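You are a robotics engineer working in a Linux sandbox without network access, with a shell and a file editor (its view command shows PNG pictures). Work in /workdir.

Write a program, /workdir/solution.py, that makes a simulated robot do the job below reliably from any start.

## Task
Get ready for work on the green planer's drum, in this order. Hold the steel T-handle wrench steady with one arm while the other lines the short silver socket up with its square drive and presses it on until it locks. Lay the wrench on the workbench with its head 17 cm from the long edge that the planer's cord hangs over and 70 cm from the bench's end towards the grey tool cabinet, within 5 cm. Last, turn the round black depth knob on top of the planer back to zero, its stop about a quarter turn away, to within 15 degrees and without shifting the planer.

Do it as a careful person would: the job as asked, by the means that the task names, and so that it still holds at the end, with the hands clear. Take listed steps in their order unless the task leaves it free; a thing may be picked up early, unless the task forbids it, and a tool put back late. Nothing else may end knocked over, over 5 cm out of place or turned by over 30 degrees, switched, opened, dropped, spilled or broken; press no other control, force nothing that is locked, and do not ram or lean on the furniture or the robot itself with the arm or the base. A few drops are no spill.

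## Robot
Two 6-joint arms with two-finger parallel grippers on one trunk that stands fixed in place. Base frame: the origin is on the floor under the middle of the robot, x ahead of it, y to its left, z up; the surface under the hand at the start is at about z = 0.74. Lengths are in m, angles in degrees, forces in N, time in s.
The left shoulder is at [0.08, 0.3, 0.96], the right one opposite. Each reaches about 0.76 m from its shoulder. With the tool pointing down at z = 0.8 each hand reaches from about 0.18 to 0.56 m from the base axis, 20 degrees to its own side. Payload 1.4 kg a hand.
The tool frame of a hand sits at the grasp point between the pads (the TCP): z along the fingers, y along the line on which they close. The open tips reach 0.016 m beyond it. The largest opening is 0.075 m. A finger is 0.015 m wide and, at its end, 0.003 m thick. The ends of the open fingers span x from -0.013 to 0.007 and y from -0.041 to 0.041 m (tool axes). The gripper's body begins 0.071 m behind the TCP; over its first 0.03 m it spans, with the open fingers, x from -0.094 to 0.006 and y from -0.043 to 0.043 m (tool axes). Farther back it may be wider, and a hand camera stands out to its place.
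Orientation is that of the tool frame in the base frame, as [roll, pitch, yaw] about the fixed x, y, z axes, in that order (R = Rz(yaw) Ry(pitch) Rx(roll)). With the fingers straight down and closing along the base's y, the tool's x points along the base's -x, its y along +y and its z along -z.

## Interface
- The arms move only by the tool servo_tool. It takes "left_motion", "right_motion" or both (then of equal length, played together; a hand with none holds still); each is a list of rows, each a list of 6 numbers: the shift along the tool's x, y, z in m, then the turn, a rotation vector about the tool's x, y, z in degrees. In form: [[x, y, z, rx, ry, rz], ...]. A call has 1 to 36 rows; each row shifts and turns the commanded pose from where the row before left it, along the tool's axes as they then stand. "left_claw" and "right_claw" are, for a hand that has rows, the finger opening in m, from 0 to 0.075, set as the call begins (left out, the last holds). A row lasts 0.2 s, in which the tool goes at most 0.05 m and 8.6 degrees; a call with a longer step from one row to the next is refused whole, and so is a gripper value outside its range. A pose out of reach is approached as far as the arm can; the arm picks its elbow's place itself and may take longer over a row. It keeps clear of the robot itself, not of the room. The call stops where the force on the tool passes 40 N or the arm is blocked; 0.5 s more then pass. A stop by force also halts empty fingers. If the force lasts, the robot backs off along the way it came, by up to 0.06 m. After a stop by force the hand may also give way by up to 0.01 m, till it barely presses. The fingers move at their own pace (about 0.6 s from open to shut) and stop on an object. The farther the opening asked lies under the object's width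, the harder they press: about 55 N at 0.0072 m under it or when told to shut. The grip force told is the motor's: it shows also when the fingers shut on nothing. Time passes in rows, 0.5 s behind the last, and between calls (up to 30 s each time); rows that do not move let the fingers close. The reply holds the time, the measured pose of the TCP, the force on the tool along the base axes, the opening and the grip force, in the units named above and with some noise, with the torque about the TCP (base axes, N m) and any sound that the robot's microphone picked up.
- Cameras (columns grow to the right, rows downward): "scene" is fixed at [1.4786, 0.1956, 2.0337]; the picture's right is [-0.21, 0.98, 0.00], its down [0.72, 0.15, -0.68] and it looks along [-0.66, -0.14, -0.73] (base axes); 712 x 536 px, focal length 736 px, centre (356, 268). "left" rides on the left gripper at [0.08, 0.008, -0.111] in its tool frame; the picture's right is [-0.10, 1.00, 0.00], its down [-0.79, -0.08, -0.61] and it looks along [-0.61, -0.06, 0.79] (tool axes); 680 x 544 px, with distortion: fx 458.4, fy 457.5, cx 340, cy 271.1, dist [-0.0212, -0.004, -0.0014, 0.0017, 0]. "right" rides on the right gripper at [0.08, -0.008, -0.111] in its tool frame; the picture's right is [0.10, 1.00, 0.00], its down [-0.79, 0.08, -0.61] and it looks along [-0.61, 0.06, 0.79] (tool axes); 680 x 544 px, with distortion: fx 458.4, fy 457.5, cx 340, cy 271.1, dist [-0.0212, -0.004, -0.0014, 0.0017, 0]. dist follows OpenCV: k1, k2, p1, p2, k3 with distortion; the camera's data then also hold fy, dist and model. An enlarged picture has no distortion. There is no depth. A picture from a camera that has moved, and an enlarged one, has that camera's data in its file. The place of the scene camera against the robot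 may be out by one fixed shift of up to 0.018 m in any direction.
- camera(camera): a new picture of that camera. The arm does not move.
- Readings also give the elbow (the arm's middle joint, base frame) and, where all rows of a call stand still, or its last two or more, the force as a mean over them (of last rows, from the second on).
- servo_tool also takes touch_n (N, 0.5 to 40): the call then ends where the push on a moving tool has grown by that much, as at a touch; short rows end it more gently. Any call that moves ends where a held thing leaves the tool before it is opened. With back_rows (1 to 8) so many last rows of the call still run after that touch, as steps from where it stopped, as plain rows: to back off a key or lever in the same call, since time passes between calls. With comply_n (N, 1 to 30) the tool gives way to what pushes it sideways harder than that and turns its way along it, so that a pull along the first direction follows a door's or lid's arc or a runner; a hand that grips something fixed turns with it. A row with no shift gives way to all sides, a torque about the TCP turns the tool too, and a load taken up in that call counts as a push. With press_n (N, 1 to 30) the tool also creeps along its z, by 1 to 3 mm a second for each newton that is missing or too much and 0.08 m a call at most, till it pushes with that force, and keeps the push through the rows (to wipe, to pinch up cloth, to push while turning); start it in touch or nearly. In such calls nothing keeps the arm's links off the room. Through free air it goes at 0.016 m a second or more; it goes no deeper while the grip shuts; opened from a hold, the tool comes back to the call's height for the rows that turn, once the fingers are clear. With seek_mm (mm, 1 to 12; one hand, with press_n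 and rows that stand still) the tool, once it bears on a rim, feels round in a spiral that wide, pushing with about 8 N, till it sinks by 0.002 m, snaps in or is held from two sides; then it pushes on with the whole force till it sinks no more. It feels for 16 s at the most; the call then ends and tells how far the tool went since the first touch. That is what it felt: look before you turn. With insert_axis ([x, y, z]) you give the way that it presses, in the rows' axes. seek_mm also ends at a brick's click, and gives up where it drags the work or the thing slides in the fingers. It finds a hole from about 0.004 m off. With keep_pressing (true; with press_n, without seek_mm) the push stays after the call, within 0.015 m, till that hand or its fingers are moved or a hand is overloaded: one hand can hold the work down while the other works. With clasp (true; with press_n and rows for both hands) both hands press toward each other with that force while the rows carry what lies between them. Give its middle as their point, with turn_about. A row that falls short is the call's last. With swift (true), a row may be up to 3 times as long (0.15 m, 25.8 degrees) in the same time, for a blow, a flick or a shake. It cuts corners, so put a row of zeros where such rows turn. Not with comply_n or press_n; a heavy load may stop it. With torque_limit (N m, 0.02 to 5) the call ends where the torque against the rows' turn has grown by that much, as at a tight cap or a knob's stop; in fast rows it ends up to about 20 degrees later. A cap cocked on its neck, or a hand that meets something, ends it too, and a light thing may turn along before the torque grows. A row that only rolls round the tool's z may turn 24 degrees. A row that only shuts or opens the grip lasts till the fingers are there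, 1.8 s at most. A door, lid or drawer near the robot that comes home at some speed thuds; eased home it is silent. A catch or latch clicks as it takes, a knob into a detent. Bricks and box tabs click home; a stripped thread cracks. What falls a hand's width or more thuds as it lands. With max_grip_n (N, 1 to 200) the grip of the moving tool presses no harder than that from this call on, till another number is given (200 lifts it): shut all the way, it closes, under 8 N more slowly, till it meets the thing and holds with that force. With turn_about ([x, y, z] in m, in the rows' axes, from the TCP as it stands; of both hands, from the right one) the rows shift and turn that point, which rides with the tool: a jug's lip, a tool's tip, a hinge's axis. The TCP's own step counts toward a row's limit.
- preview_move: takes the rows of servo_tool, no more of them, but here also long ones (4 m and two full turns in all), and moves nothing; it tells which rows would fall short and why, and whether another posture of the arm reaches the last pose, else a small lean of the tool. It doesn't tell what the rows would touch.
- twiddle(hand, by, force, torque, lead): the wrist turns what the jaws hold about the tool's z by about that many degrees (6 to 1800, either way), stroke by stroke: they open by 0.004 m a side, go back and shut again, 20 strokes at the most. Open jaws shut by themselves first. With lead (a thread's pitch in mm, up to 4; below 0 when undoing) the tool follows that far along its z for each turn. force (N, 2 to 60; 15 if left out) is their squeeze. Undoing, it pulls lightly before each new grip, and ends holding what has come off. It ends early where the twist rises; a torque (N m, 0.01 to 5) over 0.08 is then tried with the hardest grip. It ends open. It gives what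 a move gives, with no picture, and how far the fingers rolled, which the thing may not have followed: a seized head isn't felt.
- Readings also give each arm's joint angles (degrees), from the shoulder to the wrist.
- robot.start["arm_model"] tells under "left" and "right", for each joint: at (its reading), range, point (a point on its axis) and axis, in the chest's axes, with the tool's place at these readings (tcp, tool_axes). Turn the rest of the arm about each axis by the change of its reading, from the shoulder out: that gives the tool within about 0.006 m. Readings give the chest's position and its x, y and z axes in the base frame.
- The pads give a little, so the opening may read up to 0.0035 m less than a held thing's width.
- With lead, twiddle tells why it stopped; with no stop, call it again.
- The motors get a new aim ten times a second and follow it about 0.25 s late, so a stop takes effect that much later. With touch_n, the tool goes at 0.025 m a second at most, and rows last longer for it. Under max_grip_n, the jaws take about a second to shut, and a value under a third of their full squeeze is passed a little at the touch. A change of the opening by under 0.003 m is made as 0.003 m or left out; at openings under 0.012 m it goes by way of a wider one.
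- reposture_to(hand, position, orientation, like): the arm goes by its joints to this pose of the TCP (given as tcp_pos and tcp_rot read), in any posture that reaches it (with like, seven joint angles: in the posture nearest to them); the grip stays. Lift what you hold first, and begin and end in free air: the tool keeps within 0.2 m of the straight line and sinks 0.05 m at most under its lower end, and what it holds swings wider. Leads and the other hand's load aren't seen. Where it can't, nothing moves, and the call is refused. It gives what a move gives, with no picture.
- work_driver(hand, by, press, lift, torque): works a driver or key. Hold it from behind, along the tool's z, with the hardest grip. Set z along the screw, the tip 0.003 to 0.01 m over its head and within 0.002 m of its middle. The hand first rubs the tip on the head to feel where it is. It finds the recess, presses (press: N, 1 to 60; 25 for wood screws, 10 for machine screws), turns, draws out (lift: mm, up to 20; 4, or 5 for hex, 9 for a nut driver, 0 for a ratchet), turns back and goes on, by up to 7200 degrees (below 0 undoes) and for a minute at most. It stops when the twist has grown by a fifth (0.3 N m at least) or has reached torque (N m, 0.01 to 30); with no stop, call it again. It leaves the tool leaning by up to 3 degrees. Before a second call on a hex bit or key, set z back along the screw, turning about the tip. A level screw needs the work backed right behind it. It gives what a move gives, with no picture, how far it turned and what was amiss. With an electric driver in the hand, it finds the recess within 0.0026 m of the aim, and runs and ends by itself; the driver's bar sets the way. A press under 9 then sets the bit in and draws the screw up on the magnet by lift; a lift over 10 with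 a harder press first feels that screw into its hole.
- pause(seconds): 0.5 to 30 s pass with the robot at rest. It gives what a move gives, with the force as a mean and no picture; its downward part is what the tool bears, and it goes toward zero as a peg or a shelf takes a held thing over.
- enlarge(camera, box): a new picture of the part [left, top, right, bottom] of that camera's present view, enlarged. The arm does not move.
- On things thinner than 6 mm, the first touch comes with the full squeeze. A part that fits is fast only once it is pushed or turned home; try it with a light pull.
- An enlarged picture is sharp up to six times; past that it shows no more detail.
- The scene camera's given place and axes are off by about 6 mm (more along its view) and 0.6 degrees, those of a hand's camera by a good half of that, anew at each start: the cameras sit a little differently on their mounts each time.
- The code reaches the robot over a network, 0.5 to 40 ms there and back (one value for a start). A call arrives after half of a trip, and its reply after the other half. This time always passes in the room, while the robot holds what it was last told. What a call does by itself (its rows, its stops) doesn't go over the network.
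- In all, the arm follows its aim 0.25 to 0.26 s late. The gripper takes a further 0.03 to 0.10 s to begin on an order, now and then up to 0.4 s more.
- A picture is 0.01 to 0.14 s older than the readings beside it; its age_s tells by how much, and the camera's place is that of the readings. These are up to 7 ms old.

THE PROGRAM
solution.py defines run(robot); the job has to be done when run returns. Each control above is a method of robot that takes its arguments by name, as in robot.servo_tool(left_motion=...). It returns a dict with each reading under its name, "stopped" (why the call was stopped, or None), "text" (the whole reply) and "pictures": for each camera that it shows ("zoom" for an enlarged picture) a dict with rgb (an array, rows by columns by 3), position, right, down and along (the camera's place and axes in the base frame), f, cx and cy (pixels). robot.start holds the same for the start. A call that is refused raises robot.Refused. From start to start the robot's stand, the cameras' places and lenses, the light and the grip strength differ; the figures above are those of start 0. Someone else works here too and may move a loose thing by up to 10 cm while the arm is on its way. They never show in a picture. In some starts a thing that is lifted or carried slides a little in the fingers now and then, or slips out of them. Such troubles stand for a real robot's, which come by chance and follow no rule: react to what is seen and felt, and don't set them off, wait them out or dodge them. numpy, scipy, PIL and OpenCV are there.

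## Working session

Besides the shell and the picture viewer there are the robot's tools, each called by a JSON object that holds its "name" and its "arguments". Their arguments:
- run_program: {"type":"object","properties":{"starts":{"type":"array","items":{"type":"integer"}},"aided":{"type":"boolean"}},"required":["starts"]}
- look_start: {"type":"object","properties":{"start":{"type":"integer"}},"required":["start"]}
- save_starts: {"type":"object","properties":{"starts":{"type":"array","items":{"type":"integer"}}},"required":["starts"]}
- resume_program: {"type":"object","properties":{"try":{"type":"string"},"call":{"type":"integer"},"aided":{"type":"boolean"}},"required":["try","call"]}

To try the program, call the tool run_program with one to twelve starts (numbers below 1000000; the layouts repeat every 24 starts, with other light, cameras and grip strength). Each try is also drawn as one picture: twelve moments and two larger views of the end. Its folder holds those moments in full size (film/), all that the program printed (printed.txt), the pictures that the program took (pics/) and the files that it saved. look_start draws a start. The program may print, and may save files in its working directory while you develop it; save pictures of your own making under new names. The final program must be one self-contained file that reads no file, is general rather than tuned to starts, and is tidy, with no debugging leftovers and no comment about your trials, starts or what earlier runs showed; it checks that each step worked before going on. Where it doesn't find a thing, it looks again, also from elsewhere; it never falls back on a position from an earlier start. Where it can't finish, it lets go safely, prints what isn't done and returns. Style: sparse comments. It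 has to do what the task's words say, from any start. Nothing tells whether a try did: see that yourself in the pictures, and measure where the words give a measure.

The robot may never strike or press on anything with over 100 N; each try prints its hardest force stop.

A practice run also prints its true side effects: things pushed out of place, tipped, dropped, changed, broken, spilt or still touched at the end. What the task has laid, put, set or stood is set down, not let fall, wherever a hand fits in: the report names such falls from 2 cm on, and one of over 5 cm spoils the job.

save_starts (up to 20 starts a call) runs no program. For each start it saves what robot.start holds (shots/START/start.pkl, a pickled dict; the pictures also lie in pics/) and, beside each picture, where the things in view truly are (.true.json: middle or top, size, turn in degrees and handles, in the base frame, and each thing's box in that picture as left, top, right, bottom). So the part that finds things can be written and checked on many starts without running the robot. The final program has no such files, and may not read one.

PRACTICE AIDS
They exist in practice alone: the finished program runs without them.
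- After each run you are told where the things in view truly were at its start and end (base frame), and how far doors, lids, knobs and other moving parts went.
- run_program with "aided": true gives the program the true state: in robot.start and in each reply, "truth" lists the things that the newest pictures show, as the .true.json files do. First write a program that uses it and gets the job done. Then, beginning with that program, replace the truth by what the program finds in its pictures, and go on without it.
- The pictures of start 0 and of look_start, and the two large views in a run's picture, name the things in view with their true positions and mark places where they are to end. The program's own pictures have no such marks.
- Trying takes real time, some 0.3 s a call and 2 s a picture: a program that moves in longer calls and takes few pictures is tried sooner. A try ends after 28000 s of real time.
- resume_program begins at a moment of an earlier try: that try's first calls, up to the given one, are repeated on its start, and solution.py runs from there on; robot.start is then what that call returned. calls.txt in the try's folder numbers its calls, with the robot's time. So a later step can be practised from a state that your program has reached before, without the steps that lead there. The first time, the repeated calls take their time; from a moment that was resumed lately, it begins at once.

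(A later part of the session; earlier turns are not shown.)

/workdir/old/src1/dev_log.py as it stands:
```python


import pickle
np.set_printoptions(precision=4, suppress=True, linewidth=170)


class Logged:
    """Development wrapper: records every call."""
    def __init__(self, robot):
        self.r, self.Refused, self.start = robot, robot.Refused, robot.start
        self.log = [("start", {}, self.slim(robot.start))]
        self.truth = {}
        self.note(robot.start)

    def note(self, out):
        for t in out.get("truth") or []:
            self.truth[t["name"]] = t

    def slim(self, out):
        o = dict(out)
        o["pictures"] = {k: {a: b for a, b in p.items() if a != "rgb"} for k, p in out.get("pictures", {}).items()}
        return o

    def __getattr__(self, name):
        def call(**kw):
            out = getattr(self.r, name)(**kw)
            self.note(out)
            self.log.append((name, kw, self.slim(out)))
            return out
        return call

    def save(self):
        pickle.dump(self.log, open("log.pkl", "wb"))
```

```bash
cd /workdir; cat src/f_job.py src/dev_log.py src/x_main.py
```

```text
# ---------------------------------------------------------------- the job

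PAD = shift(-0.003, 0, 0.007)
FINGER = np.array([(6, 0, 16), (6, 3, 16), (-10, 0, 16), (-10, 3, 16), (7, 0, -70), (7, 25, -70), (-55, 0, -70), (-55, 20, -70)]) * MM
WEIGHT = 4.0
GOAL = (0.17, 0.70)


def socket_grip(slant):
    return PAD @ turn(Y, slant) @ turn(X, 180) @ shift(0, 0, -0.039)


def wrench_grip(slant):
    return PAD @ turn(Y, slant) @ shift(0, 0, -0.001)


def fingers(T, width):
    return [hull(apply(T, (FINGER + width / 2 * Y) * [1, side, 1])) for side in (1, -1)]


def in_fingers(shape, grip, width):
    shape.hulls += fingers(inv(grip), width)
    return shape


def easiest(hand, choices, poses, enough=15):
    """The first choice whose poses leave the joints enough room, else the one that leaves most."""
    return max(choices, key=lambda c: min(enough, *(joints_for(hand, T)[1] for T in poses(c))))


def bar_pose(place, yaw, roll):
    return shift(place) @ turn(Z, yaw) @ turn(X, roll)


def bar_angles(W):
    yaw = heading(W[:3, 0])
    return yaw, np.arctan2(-W[:3, 2] @ level(yaw + 90), W[2, 2]) / RAD % 360


def bench_grid(z, pitch):
    return [np.array([x, y, z]) for x in np.arange(0.2 + pitch / 2, 0.8, pitch) for y in np.arange(-0.65 + pitch / 2, 0.65, pitch)]


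def shown_grid(view, z, pitch):
    grid = np.array(bench_grid(z, pitch))
    return grid[view.holds(view.project(grid), -pitch / 2 * view.f / np.linalg.norm(grid[0] - view.T[:3, 3]))]


class Job(Body):
    def __init__(self, robot):
        super().__init__(robot)
        self.held = {}
        self.offsets = []

    def thing(self, hand):
        return self.tool(hand) @ self.held[hand]

    def scene(self):
        return View(self.robot.camera(camera="scene")["pictures"]["scene"])

    def tiles(self, hints, margin=0.18):
        """Enlarged scene views around the hints, then all over the bench, without repeats."""
        views = []
        for p in list(hints) + bench_grid(BENCH, 0.25):
            if self.views["scene"].holds(self.views["scene"].project(p)) and not any(v.holds(v.project(p), 90) for v in views):
                views.append(self.look("scene", [p], margin))
                yield views[-1]

    def find_socket(self, hints=()):
        shape = socket_shape()
        if not hints:
            view = self.scene()
            hints = [T[:3, 3] for _, T in scan(view, shape, map(shift, shown_grid(view, BENCH, 0.15)), 0.085, 1, 2, 4, True)]
        for view in self.tiles(hints):
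            score, T = scan(view, shape, map(shift, shown_grid(view, BENCH, 0.15)), 0.085, 1, 3, 1, True)[0]
            self.note("find socket", score, T[:3, 3])
            if score > 0.36:
                return T[:3, 3]
        raise Trouble("the socket was not found")

    def find_wrench(self, hints=()):
        z = BENCH + DISH_HEIGHT
        if not hints:
            view = self.scene()
            hints = [T[:3, 3] for _, T in scan(view, dish_shape(), map(shift, shown_grid(view, z, 0.15)), 0.085, 1, 4, 3, True)]
        for view in self.tiles(hints):
            poses = [bar_pose(p, yaw, 0) for p in shown_grid(view, z + 0.006, 0.2) for yaw in range(90, 270, 2)]
            for bar, B in scan(view, bar_shape(), poses, 0.11, 2, 6, 3, True):
                B = refine(view, bar_shape(), B, B, [0.01, 0.004, 0.002, 0.01, 0.5, 2], 6, (2, 1)).T
                head, W = scan(view, wrench_shape(length=14), [B @ turn(X, a) for a in range(0, 360, 10)], 0.03, 1, 3, 1, True)[0]
                self.note("find wrench", bar, head, W[:3, 3], bar_angles(W))
                if bar > 0.3 and head > 0.42:
                    return W
        raise Trouble("the wrench was not found")

    def close_view(self, hand, points, margin):
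        view = self.look(hand, points, margin)
        view.covers += fingers(self.tool(hand), self.width(hand))
        return view

    def spot(self, hand, shape, guess, reach, least, tilt=5, turns=(np.eye(4),), roll=0.01):
        """Where a thing lies as the hand's camera sees it."""
        view = self.close_view(hand, apply(guess, [(0, 0, 0.02)]), reach + 0.03)
        depth = min(reach, 0.02) / np.linalg.norm(guess[:3, 3] - view.T[:3, 3])
        fit = search(view, shape, guess, reach, [0.008] * 3 + [tilt, tilt, roll], turns, (1 - depth, 1, 1 + depth))
        self.note("spot", hand, fit.score, tw(inv(guess) @ fit.T), view=view, fits=[(shape, fit.T)])
        if fit.score < least:
            raise Trouble("the hand's camera does not see what it is to take")
        return fit.T

    def take_socket(self, hand, place, azimuth, slant):
        grip, shape = socket_grip(slant), socket_shape()
        S = shift(place) @ turn(Z, azimuth + 180)
        self.swing(hand, S @ inv(grip) @ shift(0, 0, -0.065), claw=0.045)
        for reach, back in ((0.05, 0.012), (0.01, 0)):
            S = self.spot(hand, shape, S, reach, 0.4, 1.5 if back else 4, tilts((-3, 3), (-3, 3)))
            S = frame(S[:3, 3], S[:3, 2], level(azimuth + 180))
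            T = S @ inv(grip)
            self.move(hand, *([T @ shift(0, 0, -0.045)] if back else []), T @ shift(0, 0, -back))
            self.settle(hand)
        self.claw(hand, 0)
        self.note("socket width", self.width(hand), tw(inv(self.want[hand]) @ self.tool(hand)))
        if not 0.012 < self.width(hand) < 0.017:
            raise Trouble("the socket was missed")
        self.offsets.append(S[:3, 3] - place)
        self.held[hand] = grip
        self.move(hand, shift(0, 0, 0.08) @ self.want[hand])

    def stand_socket(self, hand, place, azimuth):
        T = shift(place) @ turn(Z, azimuth + 180) @ inv(self.held[hand])
        self.swing(hand, shift(0, 0, 0.09) @ T)
        self.move(hand, shift(0, 0, 0.02) @ T)
        self.settle(hand)
        self.lower(hand, T)
        self.note("stood", self.thing(hand)[:3, 3], self.want[hand][2, 3] - self.tool(hand)[2, 3])
        self.move(hand, shift(0, 0, self.tool(hand)[2, 3] - self.want[hand][2, 3] - 0.001) @ self.want[hand])
        self.claw(hand, 0.045)
        del self.held[hand]
        self.move(hand, shift(0, 0, 0.03) @ self.want[hand] @ shift(0, 0, -0.06))

    def take_wrench(self, W):
        def tool_for(W, slant, roll, swivel=0):
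            return shift(W[:3, 3]) @ turn(Z, swivel) @ bar_pose(0 * Z, bar_angles(W)[0], roll) @ inv(wrench_grip(slant))

        place, shape = W[:3, 3], wrench_shape()
        slant, roll = easiest("right", [(s, r) for s in (25, 35, 45) for r in (180, 172)],
                              lambda c: [shift(0, 0, z) @ tool_for(W, *c) for z in (0, 0.07)])
        self.swing("right", tool_for(W, slant, roll, 35) @ shift(0, 0, -0.085), claw=0.05)
        for reach, back in ((0.05, 0.015), (0.012, 0)):
            W = self.spot("right", shape, W, reach, 0.35, 6, tilts((-7, 0, 7), (0,), (-4, 0, 4)) if back else tilts((0,), (0,), (-3, 0, 3)), 4)
            T = tool_for(W, slant, roll)
            self.move("right", *([T @ shift(0, 0, -0.06)] if back else []), T @ shift(0, 0, -back))
            self.settle("right")
        self.claw("right", 0)
        self.note("wrench width", slant, roll, self.width("right"), tw(inv(self.want["right"]) @ self.tool("right")))
        if not 0.018 < self.width("right") < 0.024:
            raise Trouble("the wrench was missed")
        self.offsets.append(W[:3, 3] - place)
        self.held["right"] = wrench_grip(slant)
        self.load["right"] = (WEIGHT, PAD[:3, 3])
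        self.move("right", shift(0, 0, 0.07) @ self.want["right"], pace=0.7)

    def carry_wrench(self, hand, place, yaw, roll):
        """Keeps the sliding bar level on the way."""
        W = self.want[hand] @ self.held[hand]
        start, end = np.r_[W[:3, 3], bar_angles(W)], np.r_[place, yaw, roll]
        end[3] = start[3] + wrap(end[3] - start[3])
        lean = inv(bar_pose(start[:3], *start[3:])) @ W
        steps = [(start + t * (end - start), t) for t in eased(rows_for(W, bar_pose(place, yaw, roll), 0.7))]
        path = [bar_pose(s[:3], *s[3:]) @ blend(lean, np.eye(4), t) @ inv(self.held[hand]) for s, t in steps]
        self.note("carry margin", min(joints_for(hand, T)[1] for T in path))
        self.follow({hand: path})

    def get_socket(self):
        self.edge = long_edge(self.views["scene"])[1]
        station = np.r_[apply(self.edge, [0.16, 0.05, 0])[:2], BENCH]
        place = self.find_socket()
        self.swing("left", shift(-0.05, 0.12, 0.04) @ self.home["left"])
        self.take_socket("right", place, 0, 20)
        self.stand_socket("right", station, 60)
        view = self.scene()
        self.end = bench_end(view, self.edge, clear_of_arms(view, self.reply))
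        self.note("bench", self.edge[:3, 3], heading(self.edge[:3, 0]), self.end)
        self.swing("right", shift(0, 0, 0.04) @ self.home["right"])
        self.take_socket("left", self.find_socket([station]), -55, 40)

    def get_wrench(self):
        self.swing("left", shift(0, 0, 0.08) @ self.home["left"])
        self.take_wrench(self.find_wrench())
        self.carry_wrench("right", (0.47, 0.04, 0.96), 172, 90)
        self.settle("right")
        self.note("trim", self.trim["right"])

    def held_shape(self, hand, mouth=False):
        shape = wrench_shape(held=True) if hand == "right" else socket_shape(mouth, held=True)
        return in_fingers(shape, self.held[hand], self.width(hand))

    def drive(self):
        """The tip of the wrench's drive, in the left arm's reckoning."""
        return self.thing("right") @ self.link @ shift(0, 0, TIP)

    def mouth(self):
        """The socket's mouth against the drive's tip: mm and degrees."""
        v = twist(inv(self.drive()) @ self.thing("left") @ turn(Z, -90))
        return np.r_[v[:3] / MM, v[3:]]

    def left_for(self, drive, v):
        return drive @ untwist(np.r_[np.multiply(v[:3], MM), v[3:6]]) @ turn(Z, 90 + self.roll) @ inv(self.held["left"])

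    def relative(self):
        v = twist(inv(self.drive()) @ self.thing("left") @ turn(Z, -90 - self.roll))
        return np.r_[v[:3] / MM, v[3:]]

    def peek(self):
        """The right camera looks under the bar into the socket's mouth, to see how its square is turned."""
        self.move("left", self.left_for(self.drive(), (0, -28, 40, 0, 0, 0)), about=self.held["left"])
        W, S = self.thing("right"), self.thing("right") @ inv(self.thing("right") @ self.link) @ self.thing("left")
        view = self.close_view("right", [W[:3, 3], apply(W, [0.03, 0, 0]), S[:3, 3]], 0.035)
        shapes = self.held_shape("right"), self.held_shape("left", True)
        wrench = search(view, shapes[0], W, 0.008, [0.003, 0.003, 0.003, 2, 4, 5], tilts((0,), (-4, 0, 4), (-6, -2, 2, 6)), (0.96, 1, 1.04))
        view.covers += [moved_hull(wrench.T, h) for h in wrench_shape(length=BAR / MM).hulls]
        socket = search(view, shapes[1], S, 0.022, [0.008] * 3 + [4, 4, 8], tilts((-3, 3), (-3, 3), range(-45, 45, 15)), (0.92, 1, 1.08))
        square = Shape().polygon(4, 12.97, 0)
        square.hulls = []
        angles = np.arange(-45, 45, 2)
        votes = np.array([edge_terms(view, square, socket.T @ turn(Z, a), 6, 1, 2)[1].max(1).mean() for a in angles])
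        seen = socket.T @ turn(Z, angles[votes.argmax()])
        socket = refine(view, shapes[1], seen, seen, [0.002] * 3 + [3, 3, 3], 9, (2, 1))
        self.held["right"] = inv(self.tool("right")) @ wrench.T
        relative = inv(wrench.T) @ socket.T
        expected = heading((inv(W) @ S)[:3, 0])
        off = wrap(heading(relative[:3, 0]), 90)
        self.link = inv(wrench.T) @ self.thing("left") @ inv(relative @ turn(Z, wrap(expected - heading(relative[:3, 0]))))
        self.roll = wrap(expected - 90 - off + 40, 90) - 40
        self.note("peek", wrench.score, socket.score, votes.max(), np.median(votes), "off", off, "roll", self.roll, "W", tw(inv(W) @ wrench.T), "link", tw(self.link),
                  view=view, fits=[(shapes[0], wrench.T), (shapes[1], socket.T)])
        if min(wrench.score, socket.score) < 0.3:
            raise Trouble("the socket's mouth was not seen")
        return off

    def sight(self, reach):
        """The left camera measures socket and drive against each other."""
        W, S, before = self.thing("right") @ self.link, self.thing("left"), self.relative()
        view = self.close_view("left", [W[:3, 3], apply(S, 0.04 * Z)], 0.018)
        shapes = self.held_shape("right"), self.held_shape("left")
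        socket = search(view, shapes[1], S, reach, [reach / 2] * 3 + [3, 3, 0.01], tilts((0,), (-3, 0, 3)), (0.97, 1, 1.03))
        view.covers += [moved_hull(socket.T, h) for h in socket_shape().hulls]
        wrench = search(view, shapes[0], W, reach, [reach / 2] * 3 + [3, 3, 3], tilts((-3, 3), (-3, 3)), (0.96, 1, 1.04))
        self.held["left"] = inv(self.tool("left")) @ socket.T
        self.link = inv(self.thing("right")) @ wrench.T
        self.roll += self.relative()[5] - before[5]
        self.note("sight", wrench.score, socket.score, "read", before.round(1), "seen", self.relative().round(1), "S", tw(inv(S) @ socket.T),
                  view=view, fits=[(shapes[0], wrench.T), (shapes[1], socket.T)])
        if min(wrench.score, socket.score) < 0.3:
            raise Trouble("socket and drive were not seen together")
        return self.relative()

    def steer(self, drive, start, *keys):
        """Leads the socket through keys: rows, its place and turn against the drive, and the push between the hands."""
        states = [np.array(start, float)]
        for rows, *key in keys:
            states += list(np.linspace(states[-1], key, rows + 1)[1:])
        axis, points = drive[:3, 2], {"left": self.held["left"][:3, 3], "right": apply(self.held["right"], TIP * Z)}
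        self.follow({"left": [self.left_for(drive, v) for v in states[1:]], "right": [self.want["right"]] * (len(states) - 1)},
                    {h: [(-SIDE[h] * v[6] * axis, points[h]) for v in states[1:]] for h in SIDE})
        self.note("steer", self.relative().round(1), self.reply["left_force"], self.reply["right_force"], self.heard)
        return states[-1]

    def catch(self, corner):
        """Dips one corner of the drive into the tilted mouth, slides its walls against it and rights the socket."""
        a, b = corner
        tilt = np.array([-b, a]) * 8.5
        above = (3.5 * a, 3.5 * b, 6, *tilt, 0, 0)
        for _ in range(3):
            self.move("left", self.left_for(self.drive(), above), about=self.held["left"])
            if np.abs(self.sight(0.005)[:3] - above[:3]).max() < 1.5:
                break
        drive = self.drive()
        state = self.steer(drive, above, (5, 3.5 * a, 3.5 * b, -3, *tilt, 0, 3), (5, -3 * a, -3 * b, -3, *tilt, 0, 4),
                           (2, -3 * a, -3 * b, -4, *tilt, 5, 4), (3, -3 * a, -3 * b, -4, *tilt, -5, 4), (2, -3 * a, -3 * b, -4, *tilt, 0, 4),
                           (7, -a, -b, -9, 0, 0, 0, 5), (2, 0, 0, -10, 3, 0, 0, 6), (2, 0, 0, -10, 0, 3, 0, 6),
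                           (2, 0, 0, -10, -3, 0, 0, 6), (2, 0, 0, -10, 0, -3, 0, 6), (1, 0, 0, -10, 0, 0, 0, 6))
        return drive, state

    def fit_socket(self):
        self.link, self.roll = np.eye(4), -25
        self.swing("left", self.left_for(self.drive(), (0, -28, 75, 0, 0, 0)))
        self.settle("left")
        for _ in range(3):
            if abs(self.peek()) < 12:
                break
        self.move("left", self.left_for(self.drive(), (0, 0, 25, 0, 0, 0)), self.left_for(self.drive(), (0, 0, 13, 0, 0, 0)), about=self.held["left"])
        self.sight(0.01)
        self.checkpoint("aligned")
        corners = [(1, 1), (-1, -1), (1, -1), (-1, 1)]
        for corner in corners * 2:
            drive, state = self.catch(corner)
            link = self.link
            if self.sight(0.008)[2] < -4:
                self.heard = ""
                for push in (20, 25, 30, 35, 40):
                    state = self.steer(drive, state, (6 if push == 20 else 2, 0, 0, -15, 0, 0, 0, push))
                    if "snap" in self.heard:
                        break
                state = self.steer(drive, state, (6, 0, 0, -15, 0, 0, 0, 0), (3, 0, 0, -15, 0, 0, 0, -8))
                state = self.steer(drive, state, (3, 0, 0, -15, 0, 0, 0, 0))
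                if self.sight(0.008)[2] < -13:
                    return
            self.steer(drive, state, (6, 0, 0, 12, 0, 0, 0, 0))
            self.link = link
        raise Trouble("the socket did not go on")


import pickle
np.set_printoptions(precision=3, suppress=True, linewidth=190)


def tw(T):
    return (twist(T) * [1e3, 1e3, 1e3, 1, 1, 1]).round(1)


class Logged:
    """Development wrapper: records every call."""
    def __init__(self, robot):
        self.r, self.Refused, self.start = robot, robot.Refused, robot.start
        self.log = [("start", {}, self.slim(robot.start))]
        self.truth = {}
        self.keep(robot.start)

    def keep(self, out):
        for t in out.get("truth") or []:
            self.truth[t["name"]] = t

    def slim(self, out):
        o = dict(out)
        o["pictures"] = {k: {a: b for a, b in p.items() if a != "rgb"} for k, p in out.get("pictures", {}).items()}
        return o

    def __getattr__(self, name):
        def call(**kw):
            out = getattr(self.r, name)(**kw)
            self.keep(out)
            self.log.append((name, kw, self.slim(out)))
            return out
        return call


NOTES, BASE, FITS = [], [0], []


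def fmt(x):
    if isinstance(x, (float, np.floating)):
        return "%.4g" % x if abs(x) < 0.1 else "%.2f" % x
    if isinstance(x, tuple):
        return "(" + " ".join(map(fmt, x)) + ")"
    return str(x)


def note(self, *what, view=None, fits=()):
    n = len(self.robot.log) - 1 + BASE[0]
    NOTES.append("%3d %5.1f " % (n, self.reply["time_s"]) + " ".join(map(fmt, what)))
    if view is not None:
        im = view.rgb.copy()
        for k, (shape, T) in enumerate(fits):
            for p in view.outline(shape, T, 7)[1]:
                cv2.circle(im, tuple((p * 8).round().clip(-1e6, 1e6).astype(int).tolist()), 8, [(255, 0, 0), (0, 255, 0), (0, 100, 255)][k % 3], -1, cv2.LINE_AA, 3)
        cv2.putText(im, "%d %s" % (n, what[0]), (4, 22), 0, 0.8, (255, 0, 255), 2)
        cv2.imwrite("fit_%03d_%d.jpg" % (n, len(NOTES)), im[..., ::-1])
        FITS.append((n, what[0], view.T, [T for _, T in fits], view.covers))


def checkpoint(self, name):
    state = {k: v for k, v in self.__dict__.items() if k != "robot"}
    for v in state["views"].values():
        v.blurred, v.maps = {}, {}
    state["call"] = len(self.robot.log) - 1 + BASE[0]
    state["views"] = {k: dict(v.__dict__, tones=None) for k, v in state["views"].items()}
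    pickle.dump(state, open("state_%s.pkl" % name, "wb"))
    self.note("CHECKPOINT", name)


def save(job):
    pickle.dump(job.robot.log, open("log.pkl", "wb"))
    pickle.dump(FITS, open("fits.pkl", "wb"))
    open("notes.txt", "w").write("\n".join(NOTES) + "\n")


Job.note, Job.checkpoint = note, checkpoint


def resumed(robot, run, name):
    state = pickle.load(open("/workdir/runs/%s/state_%s.pkl" % (run, name), "rb"))
    BASE[0] = state.pop("call", 0)
    job = Job.__new__(Job)
    job.__dict__.update(state)
    job.robot = Logged(robot)
    for k, d in state["views"].items():
        job.views[k] = View(dict(f=d["f"], cx=d["centre"][0] + .5, cy=d["centre"][1] + .5, position=d["T"][:3, 3], along=d["T"][:3, 2], right=d["T"][:3, 0], rgb=d["rgb"]))
    return job


def run(robot):
    job = Job(Logged(robot))
    try:
        job.get_socket()
        job.checkpoint("socket")
        job.get_wrench()
        job.checkpoint("wrench")
        job.fit_socket()
        job.checkpoint("fitted")
    except Trouble as e:
        print("TROUBLE", e)
    finally:
        save(job)
```

```bash
cd /workdir; cat src/e_bench.py; cat dev.py lg.py mont.py
```

```text
# ---------------------------------------------------------------- the bench and the dial

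CELL = 0.003


def from_above(view, T, xs, ys, step=1):
    """The picture's tones on a grid in the plane z = 0 of frame T, and the grid's pixels."""
    pixels = view.project(apply(T, np.stack(np.broadcast_arrays(xs[:, None], ys, 0), -1)))
    return view.sample(view.smooth(step)[0], pixels), pixels


def long_edge(view):
    """A frame on the bench's near edge, x into the top: there speckled floor gives way to plain wood."""
    xs, ys, found = np.arange(0.05, 0.55, CELL), np.arange(-0.6, 0.6, CELL), []
    for yaw in np.arange(-10, 10.1, 0.5):
        T = shift(0, 0, BENCH) @ turn(Z, yaw)
        tones, pixels = from_above(view, T, xs, ys)
        tone = tones[..., 0]
        rough = np.log(np.sqrt(cv2.blur((tone - cv2.blur(tone, (7, 1))) ** 2, (9, 1)) + 0.01) / tone)
        profile = np.percentile(np.where(view.holds(pixels), rough, 0), (25, 35, 45), axis=1).mean(0)
        mean = np.convolve(profile, np.ones(6) / 6, "valid")
        step = mean[:-6] - mean[6:]
        found.append((step.max(), T @ shift(xs[step.argmax() + 6] - CELL / 2, 0, 0)))
    return max(found, key=lambda f: f[0])


def bench_end(view, edge, clear):
    """Follows the plain wood along the near edge to the right; gives the y at which it is seen to end, or None."""
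    xs, ys = np.arange(0.015, 0.1, CELL), np.arange(0, -1.1, -CELL)
    tones, pixels = from_above(view, edge, xs, ys)
    seen = ~maximum_filter(~view.holds(pixels, 1) | (view.sample(clear, pixels) == 0), (1, 3))
    slope = np.linalg.norm(gaussian_filter1d(tones, 1, axis=1, order=1), axis=2)
    shown = seen.sum(0) >= 12
    if shown.sum() < 20:
        return None
    crossing = np.array([np.percentile(s[k], 30) if k.any() else 0 for s, k in zip(slope.T, seen.T)]) * shown
    crossing /= np.percentile(crossing[shown], 20)
    tone = (tones[..., 0] * seen).sum(0) / np.maximum(seen.sum(0), 1)
    wood = shown & (tone > 0.75 * np.percentile(tone[shown], 75))
    for i in np.nonzero((crossing > 8) & (crossing == maximum_filter(crossing, 7)))[0]:
        if i > 8 and wood[i - 8:i - 2].all() and np.median(crossing[i - 8:i - 2]) < 3.5:
            return ys[i]
        if i > 8 and wood[i + 3:i + 9].all() and np.median(crossing[i + 3:i + 9]) < 3.5:
            continue
        if shown[i - 8:i + 9].all():
            return None
    return None


def clear_of_arms(view, reply):
    """A mask of the picture that leaves out both arms."""
    mask = np.ones(view.rgb.shape[:2], np.uint8)
    for hand in SIDE:
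        T, joints, _ = arm_chain(hand, joints_for(hand, tool_pose(reply, hand))[0])
        gripper = apply(T, [(-0.05, 0.05, -0.08), (-0.05, -0.05, -0.08), (0.06, 0, -0.12), (0, 0, -0.01)])
        for a, b in list(zip(joints, joints[1:])) + [(joints[-1], p) for p in gripper]:
            thickness = 0.14 * view.f / np.linalg.norm(b - view.T[:3, 3])
            cv2.line(mask, *view.project([a, b]).astype(int).tolist(), 0, int(thickness))
    return mask


def read_dial(view, T, reach):
    """Finds the five white numbers on the knob's top near frame T; gives a score and a frame with x at the zero."""
    grid = np.arange(-reach - 0.021, reach + 0.021, MM)
    step = max(1, round(0.7 * MM * view.f / np.linalg.norm(T[:3, 3] - view.T[:3, 3])))
    marks = cv2.morphologyEx(from_above(view, T, grid, grid, step)[0][..., 0], cv2.MORPH_TOPHAT, np.ones((7, 7)))
    light = cv2.GaussianBlur(marks, (0, 0), 1.8)
    face = np.hypot(*np.mgrid[-19:20, -19:20]) < 19.5
    mean, square = (cv2.filter2D(m, -1, face / face.sum())[21:-21, 21:-21] for m in (light, light ** 2))
    spread = np.sqrt(np.maximum(square - mean ** 2, 0) + 6 ** 2)
    found = []
    for zero in range(0, 360, 2):
        spots = [np.round(21 + 14.7 * level(zero - 60 * k)[:2]).astype(int) for k in range(5)]
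        numbers = np.array([light[i:i + len(mean), j:j + len(mean)] for i, j in spots])
        score = ((numbers.mean(0) + numbers.min(0)) / 2 - mean) / spread
        i, j = np.unravel_index(score.argmax(), score.shape)
        found.append((score[i, j], T @ shift(grid[i + 21], grid[j + 21], 0) @ turn(Z, zero)))
    return max(found, key=lambda f: f[0])


def green_parts(view, T, xs, ys):
    """Where the grid shows the planer's green, judged against the picture's own colour cast."""
    pixels = from_above(view, T, xs, ys)[1]
    r, g, b = np.moveaxis(np.log(view.sample(cv2.blur(view.rgb, (3, 3)), pixels) + 10.0), -1, 0)
    return (g - r > np.percentile(g - r, 30) + 0.2) & (g - b > 0.05) & view.holds(pixels)


def pointer_heading(view, knob):
    """The dial is read on the planer's long axis, on the side of the body."""
    grid = np.arange(-0.2, 0.2, MM)
    green = green_parts(view, shift(knob), grid, grid)
    tones = from_above(view, shift(knob), grid, grid)[0]
    gx, gy = (cv2.Sobel(cv2.GaussianBlur(tones, (0, 0), 1.2), cv2.CV_32F, a, 1 - a) for a in (0, 1))
    xx, yy, xy = (gx * gx).sum(2), (gy * gy).sum(2), (gx * gy).sum(2)
    near = maximum_filter(green, 5)
    angles = np.arctan2(2 * xy, xx - yy)[near] / 2 / RAD % 90
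    votes = np.histogram(angles, 90, (0, 90), weights=np.minimum(np.sqrt(xx + yy), 30)[near])[0]
    square = gaussian_filter1d(votes, 1.5, mode="wrap").argmax() + 0.5
    body = heading(grid[np.argwhere(green)].mean(0))
    return body + wrap(square - body, 90)
import json,pickle,sys,time,glob,os
from PIL import Image
for f in ('a_geom','b_body','c_vision','d_shapes','e_bench'):
    if os.path.exists(f'/workdir/src/{f}.py'): exec(open(f'/workdir/src/{f}.py').read())
np.set_printoptions(precision=2,suppress=True,linewidth=170)
def pic(path):
    p=json.load(open(path[:-4]+'.json')); p={k:(np.array(v) if isinstance(v,list) else v) for k,v in p.items()}
    p['rgb']=np.array(Image.open(path).convert('RGB')); return p
def draw(view,items,scale=1,crop=None,text=''):
    im=cv2.resize(view.rgb,None,fx=scale,fy=scale,interpolation=cv2.INTER_CUBIC)
    for k,(shape,T) in enumerate(items):
        _,px,n=view.outline(shape,T,7/scale)
        for p in px: cv2.circle(im,tuple((((p+.5)*scale-.5)*8).round().clip(-1e6,1e6).astype(int).tolist()),7,[(255,0,0),(0,255,0),(0,100,255),(255,0,255)][k%4],-1,cv2.LINE_AA,3)
    if crop: im=im[int(crop[1]*scale):int(crop[3]*scale),int(crop[0]*scale):int(crop[2]*scale)].copy()
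    cv2.putText(im,text,(4,18),0,0.6,(255,0,255),2)
    return im
def sheet(ims,cols,out='view/a.png',width=1800):
    h=max(i.shape[0] for i in ims); w=max(i.shape[1] for i in ims); rows=-(-len(ims)//cols)
    W=np.zeros((h*rows,w*cols,3),np.uint8)
    for k,i in enumerate(ims): W[k//cols*h:k//cols*h+i.shape[0],k%cols*w:k%cols*w+i.shape[1]]=i
    if W.shape[1]>width: W=cv2.resize(W,None,fx=width/W.shape[1],fy=width/W.shape[1],interpolation=cv2.INTER_AREA)
    Image.fromarray(W).save(out)
def tw(T): return (twist(T)*[1e3,1e3,1e3,1,1,1]).round(2)
def pictures_of(run):
    """(file, log index, reply with latest readings and truth) for each picture taken"""
    log=pickle.load(open(f'runs/{run}/log.pkl','rb'))
    files=sorted((f for f in glob.glob(f'runs/{run}/pics/*.png') if not os.path.basename(f).startswith('000')),key=lambda f:int(os.path.basename(f).split('_')[0]))
    out=[];state={};truth={}
    for i,(n,kw,o) in enumerate(log):
        if 'left_tcp_pos' in o: state=o
        truth=dict(truth,**{t['name']:t for t in o.get('truth') or []})
        if n in('camera','enlarge'): out.append([None,i,kw['camera'],state,truth])
    files=files[len(files)-len(out):]
    for o,f in zip(out,files): o[0]=f
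    return out
def fits_of(run):
    """call, name, View, poses for each noted fit"""
    out=[]; P={i:f for f,i,c,st,tr in pictures_of(run)}; F=pickle.load(open(f'runs/{run}/fits.pkl','rb'))
    base=F[0][0]-min(P,key=lambda i:np.abs(View(pic(P[i])).T-F[0][2]).sum()) if F else 0
    for n,name,T,poses,covers in F:
        v=View(pic(P[n-base])); v.covers=covers; out.append((n,name,v,poses))
    return out
import sys,pickle,numpy as np
log=pickle.load(open(f'runs/{sys.argv[1]}/log.pkl','rb')); h=sys.argv[2]
for i in range(int(sys.argv[3]),min(len(log),int(sys.argv[4])+1)):
    n,kw,o=log[i]
    if h+'_tcp_pos' in o: print(i,n,len(kw.get(h+'_motion',[])),o['time_s'],o[h+'_tcp_pos'],o[h+'_tcp_rot'],'F',o[h+'_force'],'q',o[h+'_joint angles'],o[h+'_grip_width'],o.get('heard',''),(o['stopped'] or '')[:60])
    else: print(i,n)
import sys
from PIL import Image, ImageDraw
out=sys.argv[1]; cols=int(sys.argv[2]); sc=float(sys.argv[3]); fs=sys.argv[4:]
w,h=int(712*sc),int(545*sc)
rows=(len(fs)+cols-1)//cols
W=Image.new('RGB',(w*cols,h*rows))
for i,f in enumerate(fs):
    im=Image.open(f).convert('RGB')
    k=min(w/im.width,h/im.height)
    im=im.resize((int(im.width*k),int(im.height*k)),Image.LANCZOS)
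    ImageDraw.Draw(im).text((3,3),'/'.join(f.split('/')[-3:]).replace('pics/',''),fill=(255,0,255))
    W.paste(im,((i%cols)*w,(i//cols)*h))
W.save(out)
```

```bash
cd /workdir; ls runs | tail -30; cat runs/019_start4/notes.txt | cut -c1-260; ls runs/019_start4
```

```text
002_start1
004_start0
005_start0
006_start0
007_start0
008_start0
009_start0
010_start0
011_start0
012_start0
013_start0
014_start1
014_start2
017_start10
017_start12
017_start15
017_start17
017_start24
017_start3
017_start4
017_start5
017_start6
017_start7
017_start8
017_start9
018_start3
018_start4
019_start4
019_start5
  2   0.0 find socket 0.52 [ 0.488 -0.25   0.74 ]
  5   5.9 spot right 0.53 [17.6 -7.1  1.  -1.2  1.6 -0. ]
  7   9.2 spot right 0.54 [ 1.2  2.4 -0.8 -0.1  0.3  0. ]
 10  14.5 socket width 0.015 [ 0.3 -0.1  0.1  0.1  0.1 -0. ]
 16  28.6 stood [0.427 0.053 0.741] -0.008748
 20  34.3 bench [0.267 0.002 0.74 ] 0.50 -0.68
 22  38.7 find socket 0.56 [0.45  0.047 0.74 ]
 24  43.2 spot left 0.53 [ 1.  19.8  3.2  0.3 -1.1  0. ]
 26  46.6 spot left 0.48 [-0.   0.9 -0.7  0.1 -1.5  0. ]
 28  50.6 socket width 0.0146 [ 0.3  0.2  0.6  0.   0.  -0.1]
 29  52.9 CHECKPOINT socket
 32  57.0 find wrench 0.45 0.57 [ 0.563 -0.105  0.788] (135.46 190.00)
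 34  62.1 spot right 0.49 [21.  -4.5 -0.7  2.5  0.4 -0.6]
 38  69.6 spot right 0.54 [-1.5 -1.   0.9 -0.5  0.   0.4]
 42  76.4 wrench width 25 172 0.0207 [-4.9  2.8 -5.2 -0.4 -0.2  0.2]
 43  78.9 carry margin 17.44
 44  85.2 trim [ 0.003 -0.317 -0.168 -0.023 -0.032 -0.044]
 44  85.2 CHECKPOINT wrench
 48  93.6 peek 0.59 0.80 0.96 0.41 off -2.14 roll -22.63 W [-0.9  3.1  9.3 -0.6  0.   0.4] link [-14.6  -8.1  -2.5   7.   -3.1  -0.3]
 50  97.6 sight 0.59 0.62 read [ 0.8 -1.  13.6  0.1 -0.2 -0.1] seen [-2.7  2.1 18.8  1.4 -2.  -0.1] S [-2.9  0.6 -0.6 -0.4  2.9  0. ]
 50  97.6 CHECKPOINT aligned
 52 100.4 sight 0.51 0.50 read [ 5.3  3.4  5.5 -8.2  8.3  0.1] seen [ 6.9  5.1  5.8 -8.2  8.8  0.1] S [-0.2  0.1  0.3  0.   0.   0. ]
 54 102.6 sight 0.51 0.51 read [ 4.9  4.2  6.2 -8.5  8.3  0.1] seen [ 5.   4.9  5.1 -8.6  8.4  0.1] S [ 0.1 -0.1  0.1  0.  -0.  -0. ]
 56 104.7 sight 0.54 0.52 read [ 3.3  3.   6.9 -8.8  8.2 -0.1] seen [ 3.9  2.2  5.6 -8.6  8.1 -0.1] S [-0.1 -0.1 -0.   0.   0.  -0. ]
 57 112.9 steer [ 2.4  3.2 -3.9 -2.   2.1 -1.2] [-1.5, 5.7, -1.4] [0.6, -6.0, -3.0] 
 58 112.9 sight 0.53 0.59 read [ 2.4  3.2 -3.9 -2.   2.1 -1.2] seen [ 2.7  4.2  3.1 -2.2  2.8 -1.2] S [ 0.5 -0.   0.1 -0.1  0.3 -0. ]
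 59 115.8 steer [ 1.7  2.8 22.3 -0.7  0.9 -0.5] [2.1, 1.0, -1.0] [1.3, 0.2, -5.7] 
 61 118.1 sight 0.55 0.61 read [-4.3 -2.3  6.8  8.2 -8.6 -0.6] seen [-6.8 -3.2  9.3  8.1 -9.2 -0.6] S [-0.6 -0.  -0.1  0.  -0.5  0. ]
 63 120.3 sight 0.56 0.59 read [-3.1 -5.1  6.6  8.4 -8.6 -0. ] seen [-3.2 -5.3  6.3  8.4 -8.5 -0. ] S [-0.   0.  -0.3 -0.  -0.  -0. ]
 65 122.5 sight 0.57 0.60 read [-3.2 -2.5  6.3  8.4 -8.8 -0.1] seen [-3.1 -1.6  6.4  8.3 -8.7 -0.1] S [ 0.1 -0.   0.3  0.1  0.1  0. ]
 66 130.7 steer [-6.3 -7.5 -0.6 -2.5  1.5 -0.7] [6.7, 7.7, -1.5] [-1.4, -6.6, -4.3] 
 67 130.7 sight 0.54 0.60 read [-6.3 -7.5 -0.6 -2.5  1.5 -0.7] seen [-4.9 -8.3  2.9 -2.4  2.7 -0.7] S [ 0.2 -0.1  0.2 -0.1  0.3  0. ]
 68 133.4 steer [ 0.6 -3.2 18.1 -0.   1.4  0.1] [-4.0, -2.4, -0.4] [0.7, -1.0, -3.7] 
 70 135.7 sight 0.56 0.62 read [ 4.4 -5.4  6.8  8.3  8.3  0.2] seen [ 3.8 -5.7  5.7  9.   8.7  0.2] S [-0.3  0.2 -0.6  0.  -0.3 -0. ]
 72 137.9 sight 0.56 0.59 read [ 3.  -2.5  6.5  8.5  8.4 -0.1] seen [ 3.9 -2.6  5.7  8.5  7.9 -0.1] S [ 0.3 -0.2  0.7  0.1  0.1  0. ]
 73 146.1 steer [ 0.8 -2.4 -1.9 -2.1  2.1 -0.7] [5.7, 7.2, -2.3] [-0.9, -6.2, -5.1] 
 74 146.1 sight 0.54 0.60 read [ 0.8 -2.4 -1.9 -2.1  2.1 -0.7] seen [ 2.5 -2.2  3.6 -2.7  3.6 -0.7] S [ 0.1  0.3 -0.2  0.1  0.3 -0. ]
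 75 148.8 steer [ 1.7 -4.8 18.8 -1.1  1.4 -0.7] [2.6, 0.4, -0.1] [2.5, 1.1, -4.9] 
 77 151.2 sight 0.51 0.57 read [-4.2  4.6  6.2 -8.3 -8.8 -0.4] seen [-3.4  6.2  8.9 -8.3 -8.2 -0.4] S [ 0.1  0.2 -0.2 -0.1 -0.3 -0. ]
 79 153.3 sight 0.52 0.58 read [-3.7  5.7  6.3 -8.3 -8.8 -0.5] seen [-3.6  5.5  6.1 -8.4 -8.8 -0.5] S [-0.3 -0.  -0.1  0.   0.  -0. ]
 81 155.4 sight 0.53 0.55 read [-3.4  5.   6.5 -8.4 -8.9 -0.5] seen [-3.5  4.8  6.  -8.3 -9.1 -0.5] S [-0.  -0.2  0.1 -0.1 -0.1 -0. ]
 82 163.6 steer [-5.9  4.1 -0.6 -2.7  0.9 -1.7] [6.4, 7.6, -0.7] [-0.8, -6.9, -4.9] 
 83 163.6 sight 0.52 0.59 read [-5.9  4.1 -0.6 -2.7  0.9 -1.7] seen [-4.9  2.9  3.3 -2.9  1.9 -1.7] S [ 0.1 -0.1  0.3  0.1  0.3 -0. ]
 84 166.4 steer [-1.  -1.1 18.3 -1.1  0.4 -0.1] [2.4, 0.5, -1.2] [2.8, 0.6, -5.2] 
 86 168.7 sight 0.52 0.52 read [ 5.1  3.2  6.9 -8.2  8.3  0.1] seen [ 5.8  3.2  5.6 -8.1  7.9  0.1] S [-0.1  0.1 -0.   0.1 -0.2 -0. ]
 88 170.8 sight 0.54 0.54 read [ 5.   3.2  6.7 -8.1  8.3 -0.1] seen [ 5.3  3.3  5.7 -8.2  8.2 -0.1] S [ 0.2 -0.3 -0.1  0.  -0.1 -0. ]
 90 172.9 sight 0.54 0.54 read [ 5.5  3.6  7.3 -8.2  8.4  0.2] seen [ 5.4  3.6  6.6 -8.3  8.3  0.2] S [-0.3  0.3 -0.1  0.1  0.1 -0. ]
 91 181.1 steer [  1.3   2.9 -17.4  -0.3  -0.6  -0.8] [5.1, 4.7, -0.5] [-1.1, -4.7, -1.9] 
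 92 181.1 sight 0.53 0.57 read [  1.3   2.9 -17.4  -0.3  -0.6  -0.8] seen [  2.    3.3 -11.6   1.6  -0.   -0.8] S [ 1.   0.2 -0.1  0.2 -1.1 -0. ]
 93 183.7 steer [  0.6   2.7 -19.7   0.   -0.1  -0.8] [5.1, 17.5, -1.7] [-0.7, -16.9, -1.1] snap
 94 186.5 steer [ 4.6  1.4 -2.6  0.   1.8 -1. ] [0.8, -6.8, 0.7] [2.3, 7.2, -5.2] snap
 95 188.0 steer [ 2.9  1.3 -9.6  0.2  0.9 -0.9] [-6.7, -1.0, -1.2] [-1.0, 0.0, -5.8] snap
 96 188.0 sight 0.52 0.54 read [ 2.9  1.3 -9.6  0.2  0.9 -0.9] seen [  2.1   3.4 -13.4   1.3   0.2  -0.9] S [ 1.6 -0.2  0.3 -0.2 -2.4 -0. ]
 96 188.0 CHECKPOINT fitted
calls.txt
film
film.png
fit_005_2.jpg
fit_007_3.jpg
fit_024_8.jpg
fit_026_9.jpg
fit_034_13.jpg
fit_038_14.jpg
fit_048_19.jpg
fit_050_20.jpg
fit_052_22.jpg
fit_054_23.jpg
fit_056_24.jpg
fit_058_26.jpg
fit_061_28.jpg
fit_063_29.jpg
fit_065_30.jpg
fit_067_32.jpg
fit_070_34.jpg
fit_072_35.jpg
fit_074_37.jpg
fit_077_39.jpg
fit_079_40.jpg
fit_081_41.jpg
fit_083_43.jpg
fit_086_45.jpg
fit_088_46.jpg
fit_090_47.jpg
fit_092_49.jpg
fit_096_53.jpg
fits.pkl
log.pkl
notes.txt
pics
printed.txt
solution.py
state_aligned.pkl
state_fitted.pkl
state_socket.pkl
state_wrench.pkl
```

```bash
cd /workdir; python lg.py 019_start4 right 0 46 | cut -c1-220; cat h4.py
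```

```text
0 start 0 0.0 [0.3982, -0.3002, 0.8842] [-179.5, 0.2, -179.5] F [-0.2, -0.4, -0.1] q [0.2, 26.8, 0.0, 93.2, 59.7, 90.5, -0.2] 0.0751  
1 camera
2 enlarge
3 servo_tool 0 3.3 [0.3982, -0.3, 0.8842] [-179.5, 0.2, -179.5] F [-0.5, 1.4, 0.6] q [0.3, 26.8, 0.0, 93.2, 59.7, 90.5, -0.2] 0.0751  
4 servo_tool 10 5.9 [0.4587, -0.25, 0.8465] [179.9, 19.8, 179.9] F [2.2, -0.1, -0.1] q [7.4, 25.8, 0.0, 103.9, 30.6, 92.4, 7.1] 0.0449  
5 enlarge
6 servo_tool 13 9.2 [0.4598, -0.2442, 0.7951] [178.6, 21.5, 179.3] F [-1.3, 0.2, 0.2] q [7.8, 30.7, 0.0, 110.1, 17.7, 91.7, 8.0] 0.0449  
7 enlarge
8 servo_tool 7 11.4 [0.4611, -0.246, 0.7822] [178.7, 21.7, 179.6] F [0.5, 0.5, -0.2] q [7.5, 32.5, 0.0, 110.8, 15.0, 91.6, 7.4] 0.0449  
9 servo_tool 4 12.8 [0.4624, -0.246, 0.784] [178.7, 21.8, 179.5] F [-3.9, -0.1, -1.1] q [7.5, 32.5, 0.0, 110.5, 15.3, 91.6, 7.4] 0.0449  
10 servo_tool 5 14.5 [0.4624, -0.2464, 0.7843] [178.7, 21.8, 179.5] F [-2.0, -0.2, -0.2] q [7.4, 32.5, 0.0, 110.4, 15.3, 91.6, 7.4] 0.015  
11 servo_tool 9 16.8 [0.462, -0.2474, 0.8645] [178.7, 21.7, 179.4] F [0.6, 0.1, -1.0] q [7.3, 23.4, 0.0, 103.3, 31.7, 91.6, 7.4] 0.015  
12 servo_tool 17 20.7 [0.4247, 0.0484, 0.8723] [179.9, 19.7, -120.1] F [6.5, 6.3, 0.4] q [43.2, 47.7, 0.0, 61.4, 51.9, 84.3, -15.8] 0.015  
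13 servo_tool 9 23.0 [0.4232, 0.0479, 0.803] [179.9, 19.5, -119.9] F [-1.2, -2.1, -0.2] q [43.3, 51.5, 0.0, 70.7, 39.2, 84.4, -15.9] 0.015  
14 servo_tool 8 25.1 [0.4235, 0.0484, 0.7869] [179.9, 19.5, -119.7] F [-1.6, -1.4, 0.0] q [43.3, 53.1, 0.0, 71.7, 36.5, 84.3, -16.1] 0.015  
15 servo_tool 6 26.9 [0.4241, 0.0488, 0.7855] [180.0, 19.7, -119.7] F [-0.2, -0.6, 2.8] q [43.3, 53.1, 0.0, 71.8, 36.2, 84.3, -16.1] 0.015  
16 servo_tool 6 28.6 [0.4246, 0.0487, 0.7853] [180.0, 19.7, -119.7] F [1.1, 0.2, 4.0] q [43.2, 53.1, 0.0, 71.9, 36.1, 84.3, -16.1] 0.0146  
17 servo_tool 6 30.3 [0.4244, 0.0488, 0.7865] [180.0, 19.8, -119.7] F [-2.1, -1.1, -0.8] q [43.2, 53.0, 0.0, 71.9, 36.2, 84.3, -16.1] 0.0146  
18 servo_tool 5 32.0 [0.4251, 0.049, 0.7873] [180.0, 19.9, -119.7] F [-2.0, -2.3, -0.2] q [43.2, 53.0, 0.0, 71.8, 36.2, 84.3, -16.1] 0.0445  
19 servo_tool 9 34.3 [0.4156, 0.0317, 0.8719] [180.0, 20.2, -120.2] F [5.4, 5.2, 0.3] q [42.4, 42.3, 0.0, 71.1, 47.3, 84.1, -16.4] 0.0445  
20 camera
21 servo_tool 18 38.7 [0.3976, -0.3008, 0.9247] [-179.5, 0.1, -179.6] F [5.6, 0.8, 1.3] q [0.2, 24.9, 0.0, 86.7, 68.3, 90.5, -0.2] 0.0445  
22 enlarge
23 servo_tool 0 43.2 [0.3973, -0.301, 0.9246] [-179.5, 0.0, -179.6] F [3.1, 0.2, 0.5] q [0.1, 24.9, 0.0, 86.7, 68.3, 90.5, -0.2] 0.0445  
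24 enlarge
25 servo_tool 0 46.6 [0.3972, -0.3011, 0.9246] [-179.5, 0.0, -179.6] F [2.8, 0.4, 1.3] q [0.1, 24.9, 0.0, 86.7, 68.3, 90.5, -0.2] 0.0445  
26 enlarge
27 servo_tool 0 48.9 [0.3972, -0.3011, 0.9246] [-179.5, 0.0, -179.7] F [2.9, 0.6, -0.3] q [0.1, 24.9, 0.0, 86.8, 68.3, 90.5, -0.2] 0.0445  
28 servo_tool 0 50.6 [0.3971, -0.3011, 0.9246] [-179.5, 0.0, -179.7] F [2.8, 0.2, -0.1] q [0.1, 24.9, 0.0, 86.8, 68.3, 90.5, -0.2] 0.0445  
29 servo_tool 0 52.9 [0.3971, -0.3012, 0.9246] [-179.5, 0.0, -179.7] F [3.0, -0.2, 0.9] q [0.1, 24.9, 0.0, 86.8, 68.3, 90.5, -0.2] 0.0445  
30 servo_tool 0 57.0 [0.3969, -0.301, 0.9246] [-179.5, 0.0, -179.7] F [4.0, 0.9, 0.4] q [0.1, 24.9, 0.0, 86.8, 68.3, 90.5, -0.2] 0.0445  
31 camera
32 enlarge
33 servo_tool 14 62.1 [0.5234, -0.1087, 0.8689] [170.8, 25.0, 166.4] F [-0.6, 0.8, 0.0] q [21.9, 38.8, 0.0, 79.4, 36.0, 96.5, 32.0] 0.0496  
34 enlarge
35 servo_tool 19 67.0 [0.5372, -0.0868, 0.8087] [171.0, 24.7, 131.8] F [0.5, 1.3, 0.4] q [26.3, 52.0, 0.0, 69.1, 42.7, 110.8, 69.5] 0.0496  
36 servo_tool 4 68.3 [0.5331, -0.0873, 0.8025] [171.3, 24.7, 132.4] F [8.0, 4.4, -1.8] q [26.5, 51.8, 0.0, 71.0, 41.2, 110.8, 69.3] 0.0496  
37 servo_tool 4 69.6 [0.536, -0.0864, 0.809] [171.0, 24.8, 132.2] F [-2.2, -1.9, -0.5] q [26.4, 51.7, 0.0, 69.5, 42.5, 110.9, 69.3] 0.0496  
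38 enlarge
39 servo_tool 7 72.0 [0.5427, -0.0898, 0.7961] [170.9, 24.9, 132.0] F [-0.5, 0.0, -0.1] q [25.8, 53.7, 0.0, 69.0, 40.6, 110.8, 68.7] 0.0496  
40 servo_tool 4 73.4 [0.5368, -0.0932, 0.7888] [172.0, 24.5, 132.0] F [-6.1, -2.4, 0.2] q [25.7, 53.8, 0.0, 70.2, 40.6, 110.8, 69.1] 0.0496  
41 servo_tool 4 74.7 [0.5457, -0.0895, 0.7969] [170.1, 24.9, 131.2] F [-0.6, 0.3, 0.7] q [25.6, 53.8, 0.0, 68.8, 40.2, 110.6, 69.0] 0.0496  
42 servo_tool 5 76.4 [0.5436, -0.0916, 0.7996] [170.7, 24.9, 131.6] F [-3.6, -1.1, 1.5] q [25.6, 53.3, 0.0, 68.8, 41.1, 110.8, 68.8] 0.0207  
43 servo_tool 10 78.9 [0.5422, -0.0932, 0.8682] [170.8, 24.9, 131.3] F [2.7, 1.9, -5.3] q [25.5, 48.9, 0.0, 61.0, 53.6, 110.9, 69.1] 0.0207  
44 servo_tool 29 85.2 [0.4658, 0.0367, 0.9609] [90.7, -0.3, 146.9] F [-1.7, -0.6, -1.3] q [26.2, 36.4, 0.0, 123.2, -68.8, 59.3, 89.9] 0.0207  
45 servo_tool 0 90.2 [0.4658, 0.0368, 0.9609] [90.6, -0.3, 146.9] F [-1.6, -1.5, -1.1] q [26.2, 36.4, 0.0, 123.1, -68.9, 59.3, 89.9] 0.0207  
46 servo_tool 0 91.5 [0.4659, 0.0368, 0.9609] [90.6, -0.3, 146.9] F [-1.0, 0.0, -2.2] q [26.2, 36.4, 0.0, 123.1, -68.9, 59.3, 89.9] 0.0207  
exec(open('cal.py').read().split("def search")[0])
exec(open('h2.py').read().split("if __name__")[0].split("\n",1)[1]); exec(open('src/f_job.py').read())
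D=data(['019_start4','019_start5'])
D=[d for d in D if abs(err(d,d['W'],d['S'])[0]-5)<1.6]
def make(P):
    s = Shape().lathe([(-17, 10), (-16, P['head']), (P['seat']-2, P['head']), (P['seat'], P['sr'])], [(P['seat'], P['sr'])])
    s.cones=s.cones[1:]
    s.peg(P['peg'], P['seat'], P['tip'], 0.7).lathe([(-70, P['bar']), (70, P['bar'])], T=turn(Y, 90))
    return in_fingers(s,wrench_grip(25),.0205)
P=dict(head=11,seat=16,sr=9.3,peg=12.6,tip=31,bar=6.4); free=list(P); P0=dict(P)
for d in D:
    eye=d['v'].T[:3,3]; ray=unit(eye-d['W'][:3,3]); d['T']=shift(ray*4.9e-3*1.03)@d['W']
for step in (2,1,1,1):
    S=make(P); SP=[make(dict(P,**{f:P[f]+.02})) for f in free]
    H=np.eye(6)*1.; g=-np.array([P[f]-P0[f] for f in free])*1.; keep=[]
    for d in D:
        v,T=d['v'],d['T']; M=measure(v,S,T,3,step); r=resid(v,S,T,M); h=np.array([2e-5]*3+[.05]*3)
        A=np.array([(resid(v,S,T@untwist(e*h),M)-r) for e in np.eye(6)]).T
        B=np.array([(resid(v,s,T,M)-r)/0.02 for s in SP]).T
        bad=(abs(A).max(1)>1.5)|(abs(B).max(1)*0.02>1.0); w=(~bad)/(1+(r/(0.6*step))**2)
        e0=err(d,T,d['S'])[0]; a=np.array([err(d,T@untwist(e*h),d['S'])[0]-e0 for e in np.eye(6)])
        Haa=(A.T*w)@A+np.diag((h/([.003]*3+[3]*3))**2)+np.outer(a,a)*20; Hab=(A.T*w)@B; ga=-(A.T*w)@r-a*e0*20
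        K=np.linalg.solve(Haa,np.c_[Hab,ga]); H+=(B.T*w)@B-Hab.T@K[:,:-1]; g+=-(B.T*w)@r-Hab.T@K[:,-1]; keep.append((K,h)); d['rms']=np.sqrt((w*r*r).sum()/w.sum())
    dp=np.linalg.solve(H,g)
    for f,x in zip(free,dp): P[f]=round(float(P[f]+x),3)
    for d,(K,h) in zip(D,keep): d['T']=d['T']@untwist((K[:,-1]-K[:,:-1]@dp)*h)
    print(P,np.mean([d['rms'] for d in D]),np.mean([err(d,d['T'],d['S'])[0] for d in D]),flush=True)
for d in D: print(d['run'][-1],d['n'],tw(shift(0,0,-P['tip']/1e3)@inv(d['T'])@d['S'])[:3],end=' | ')
```

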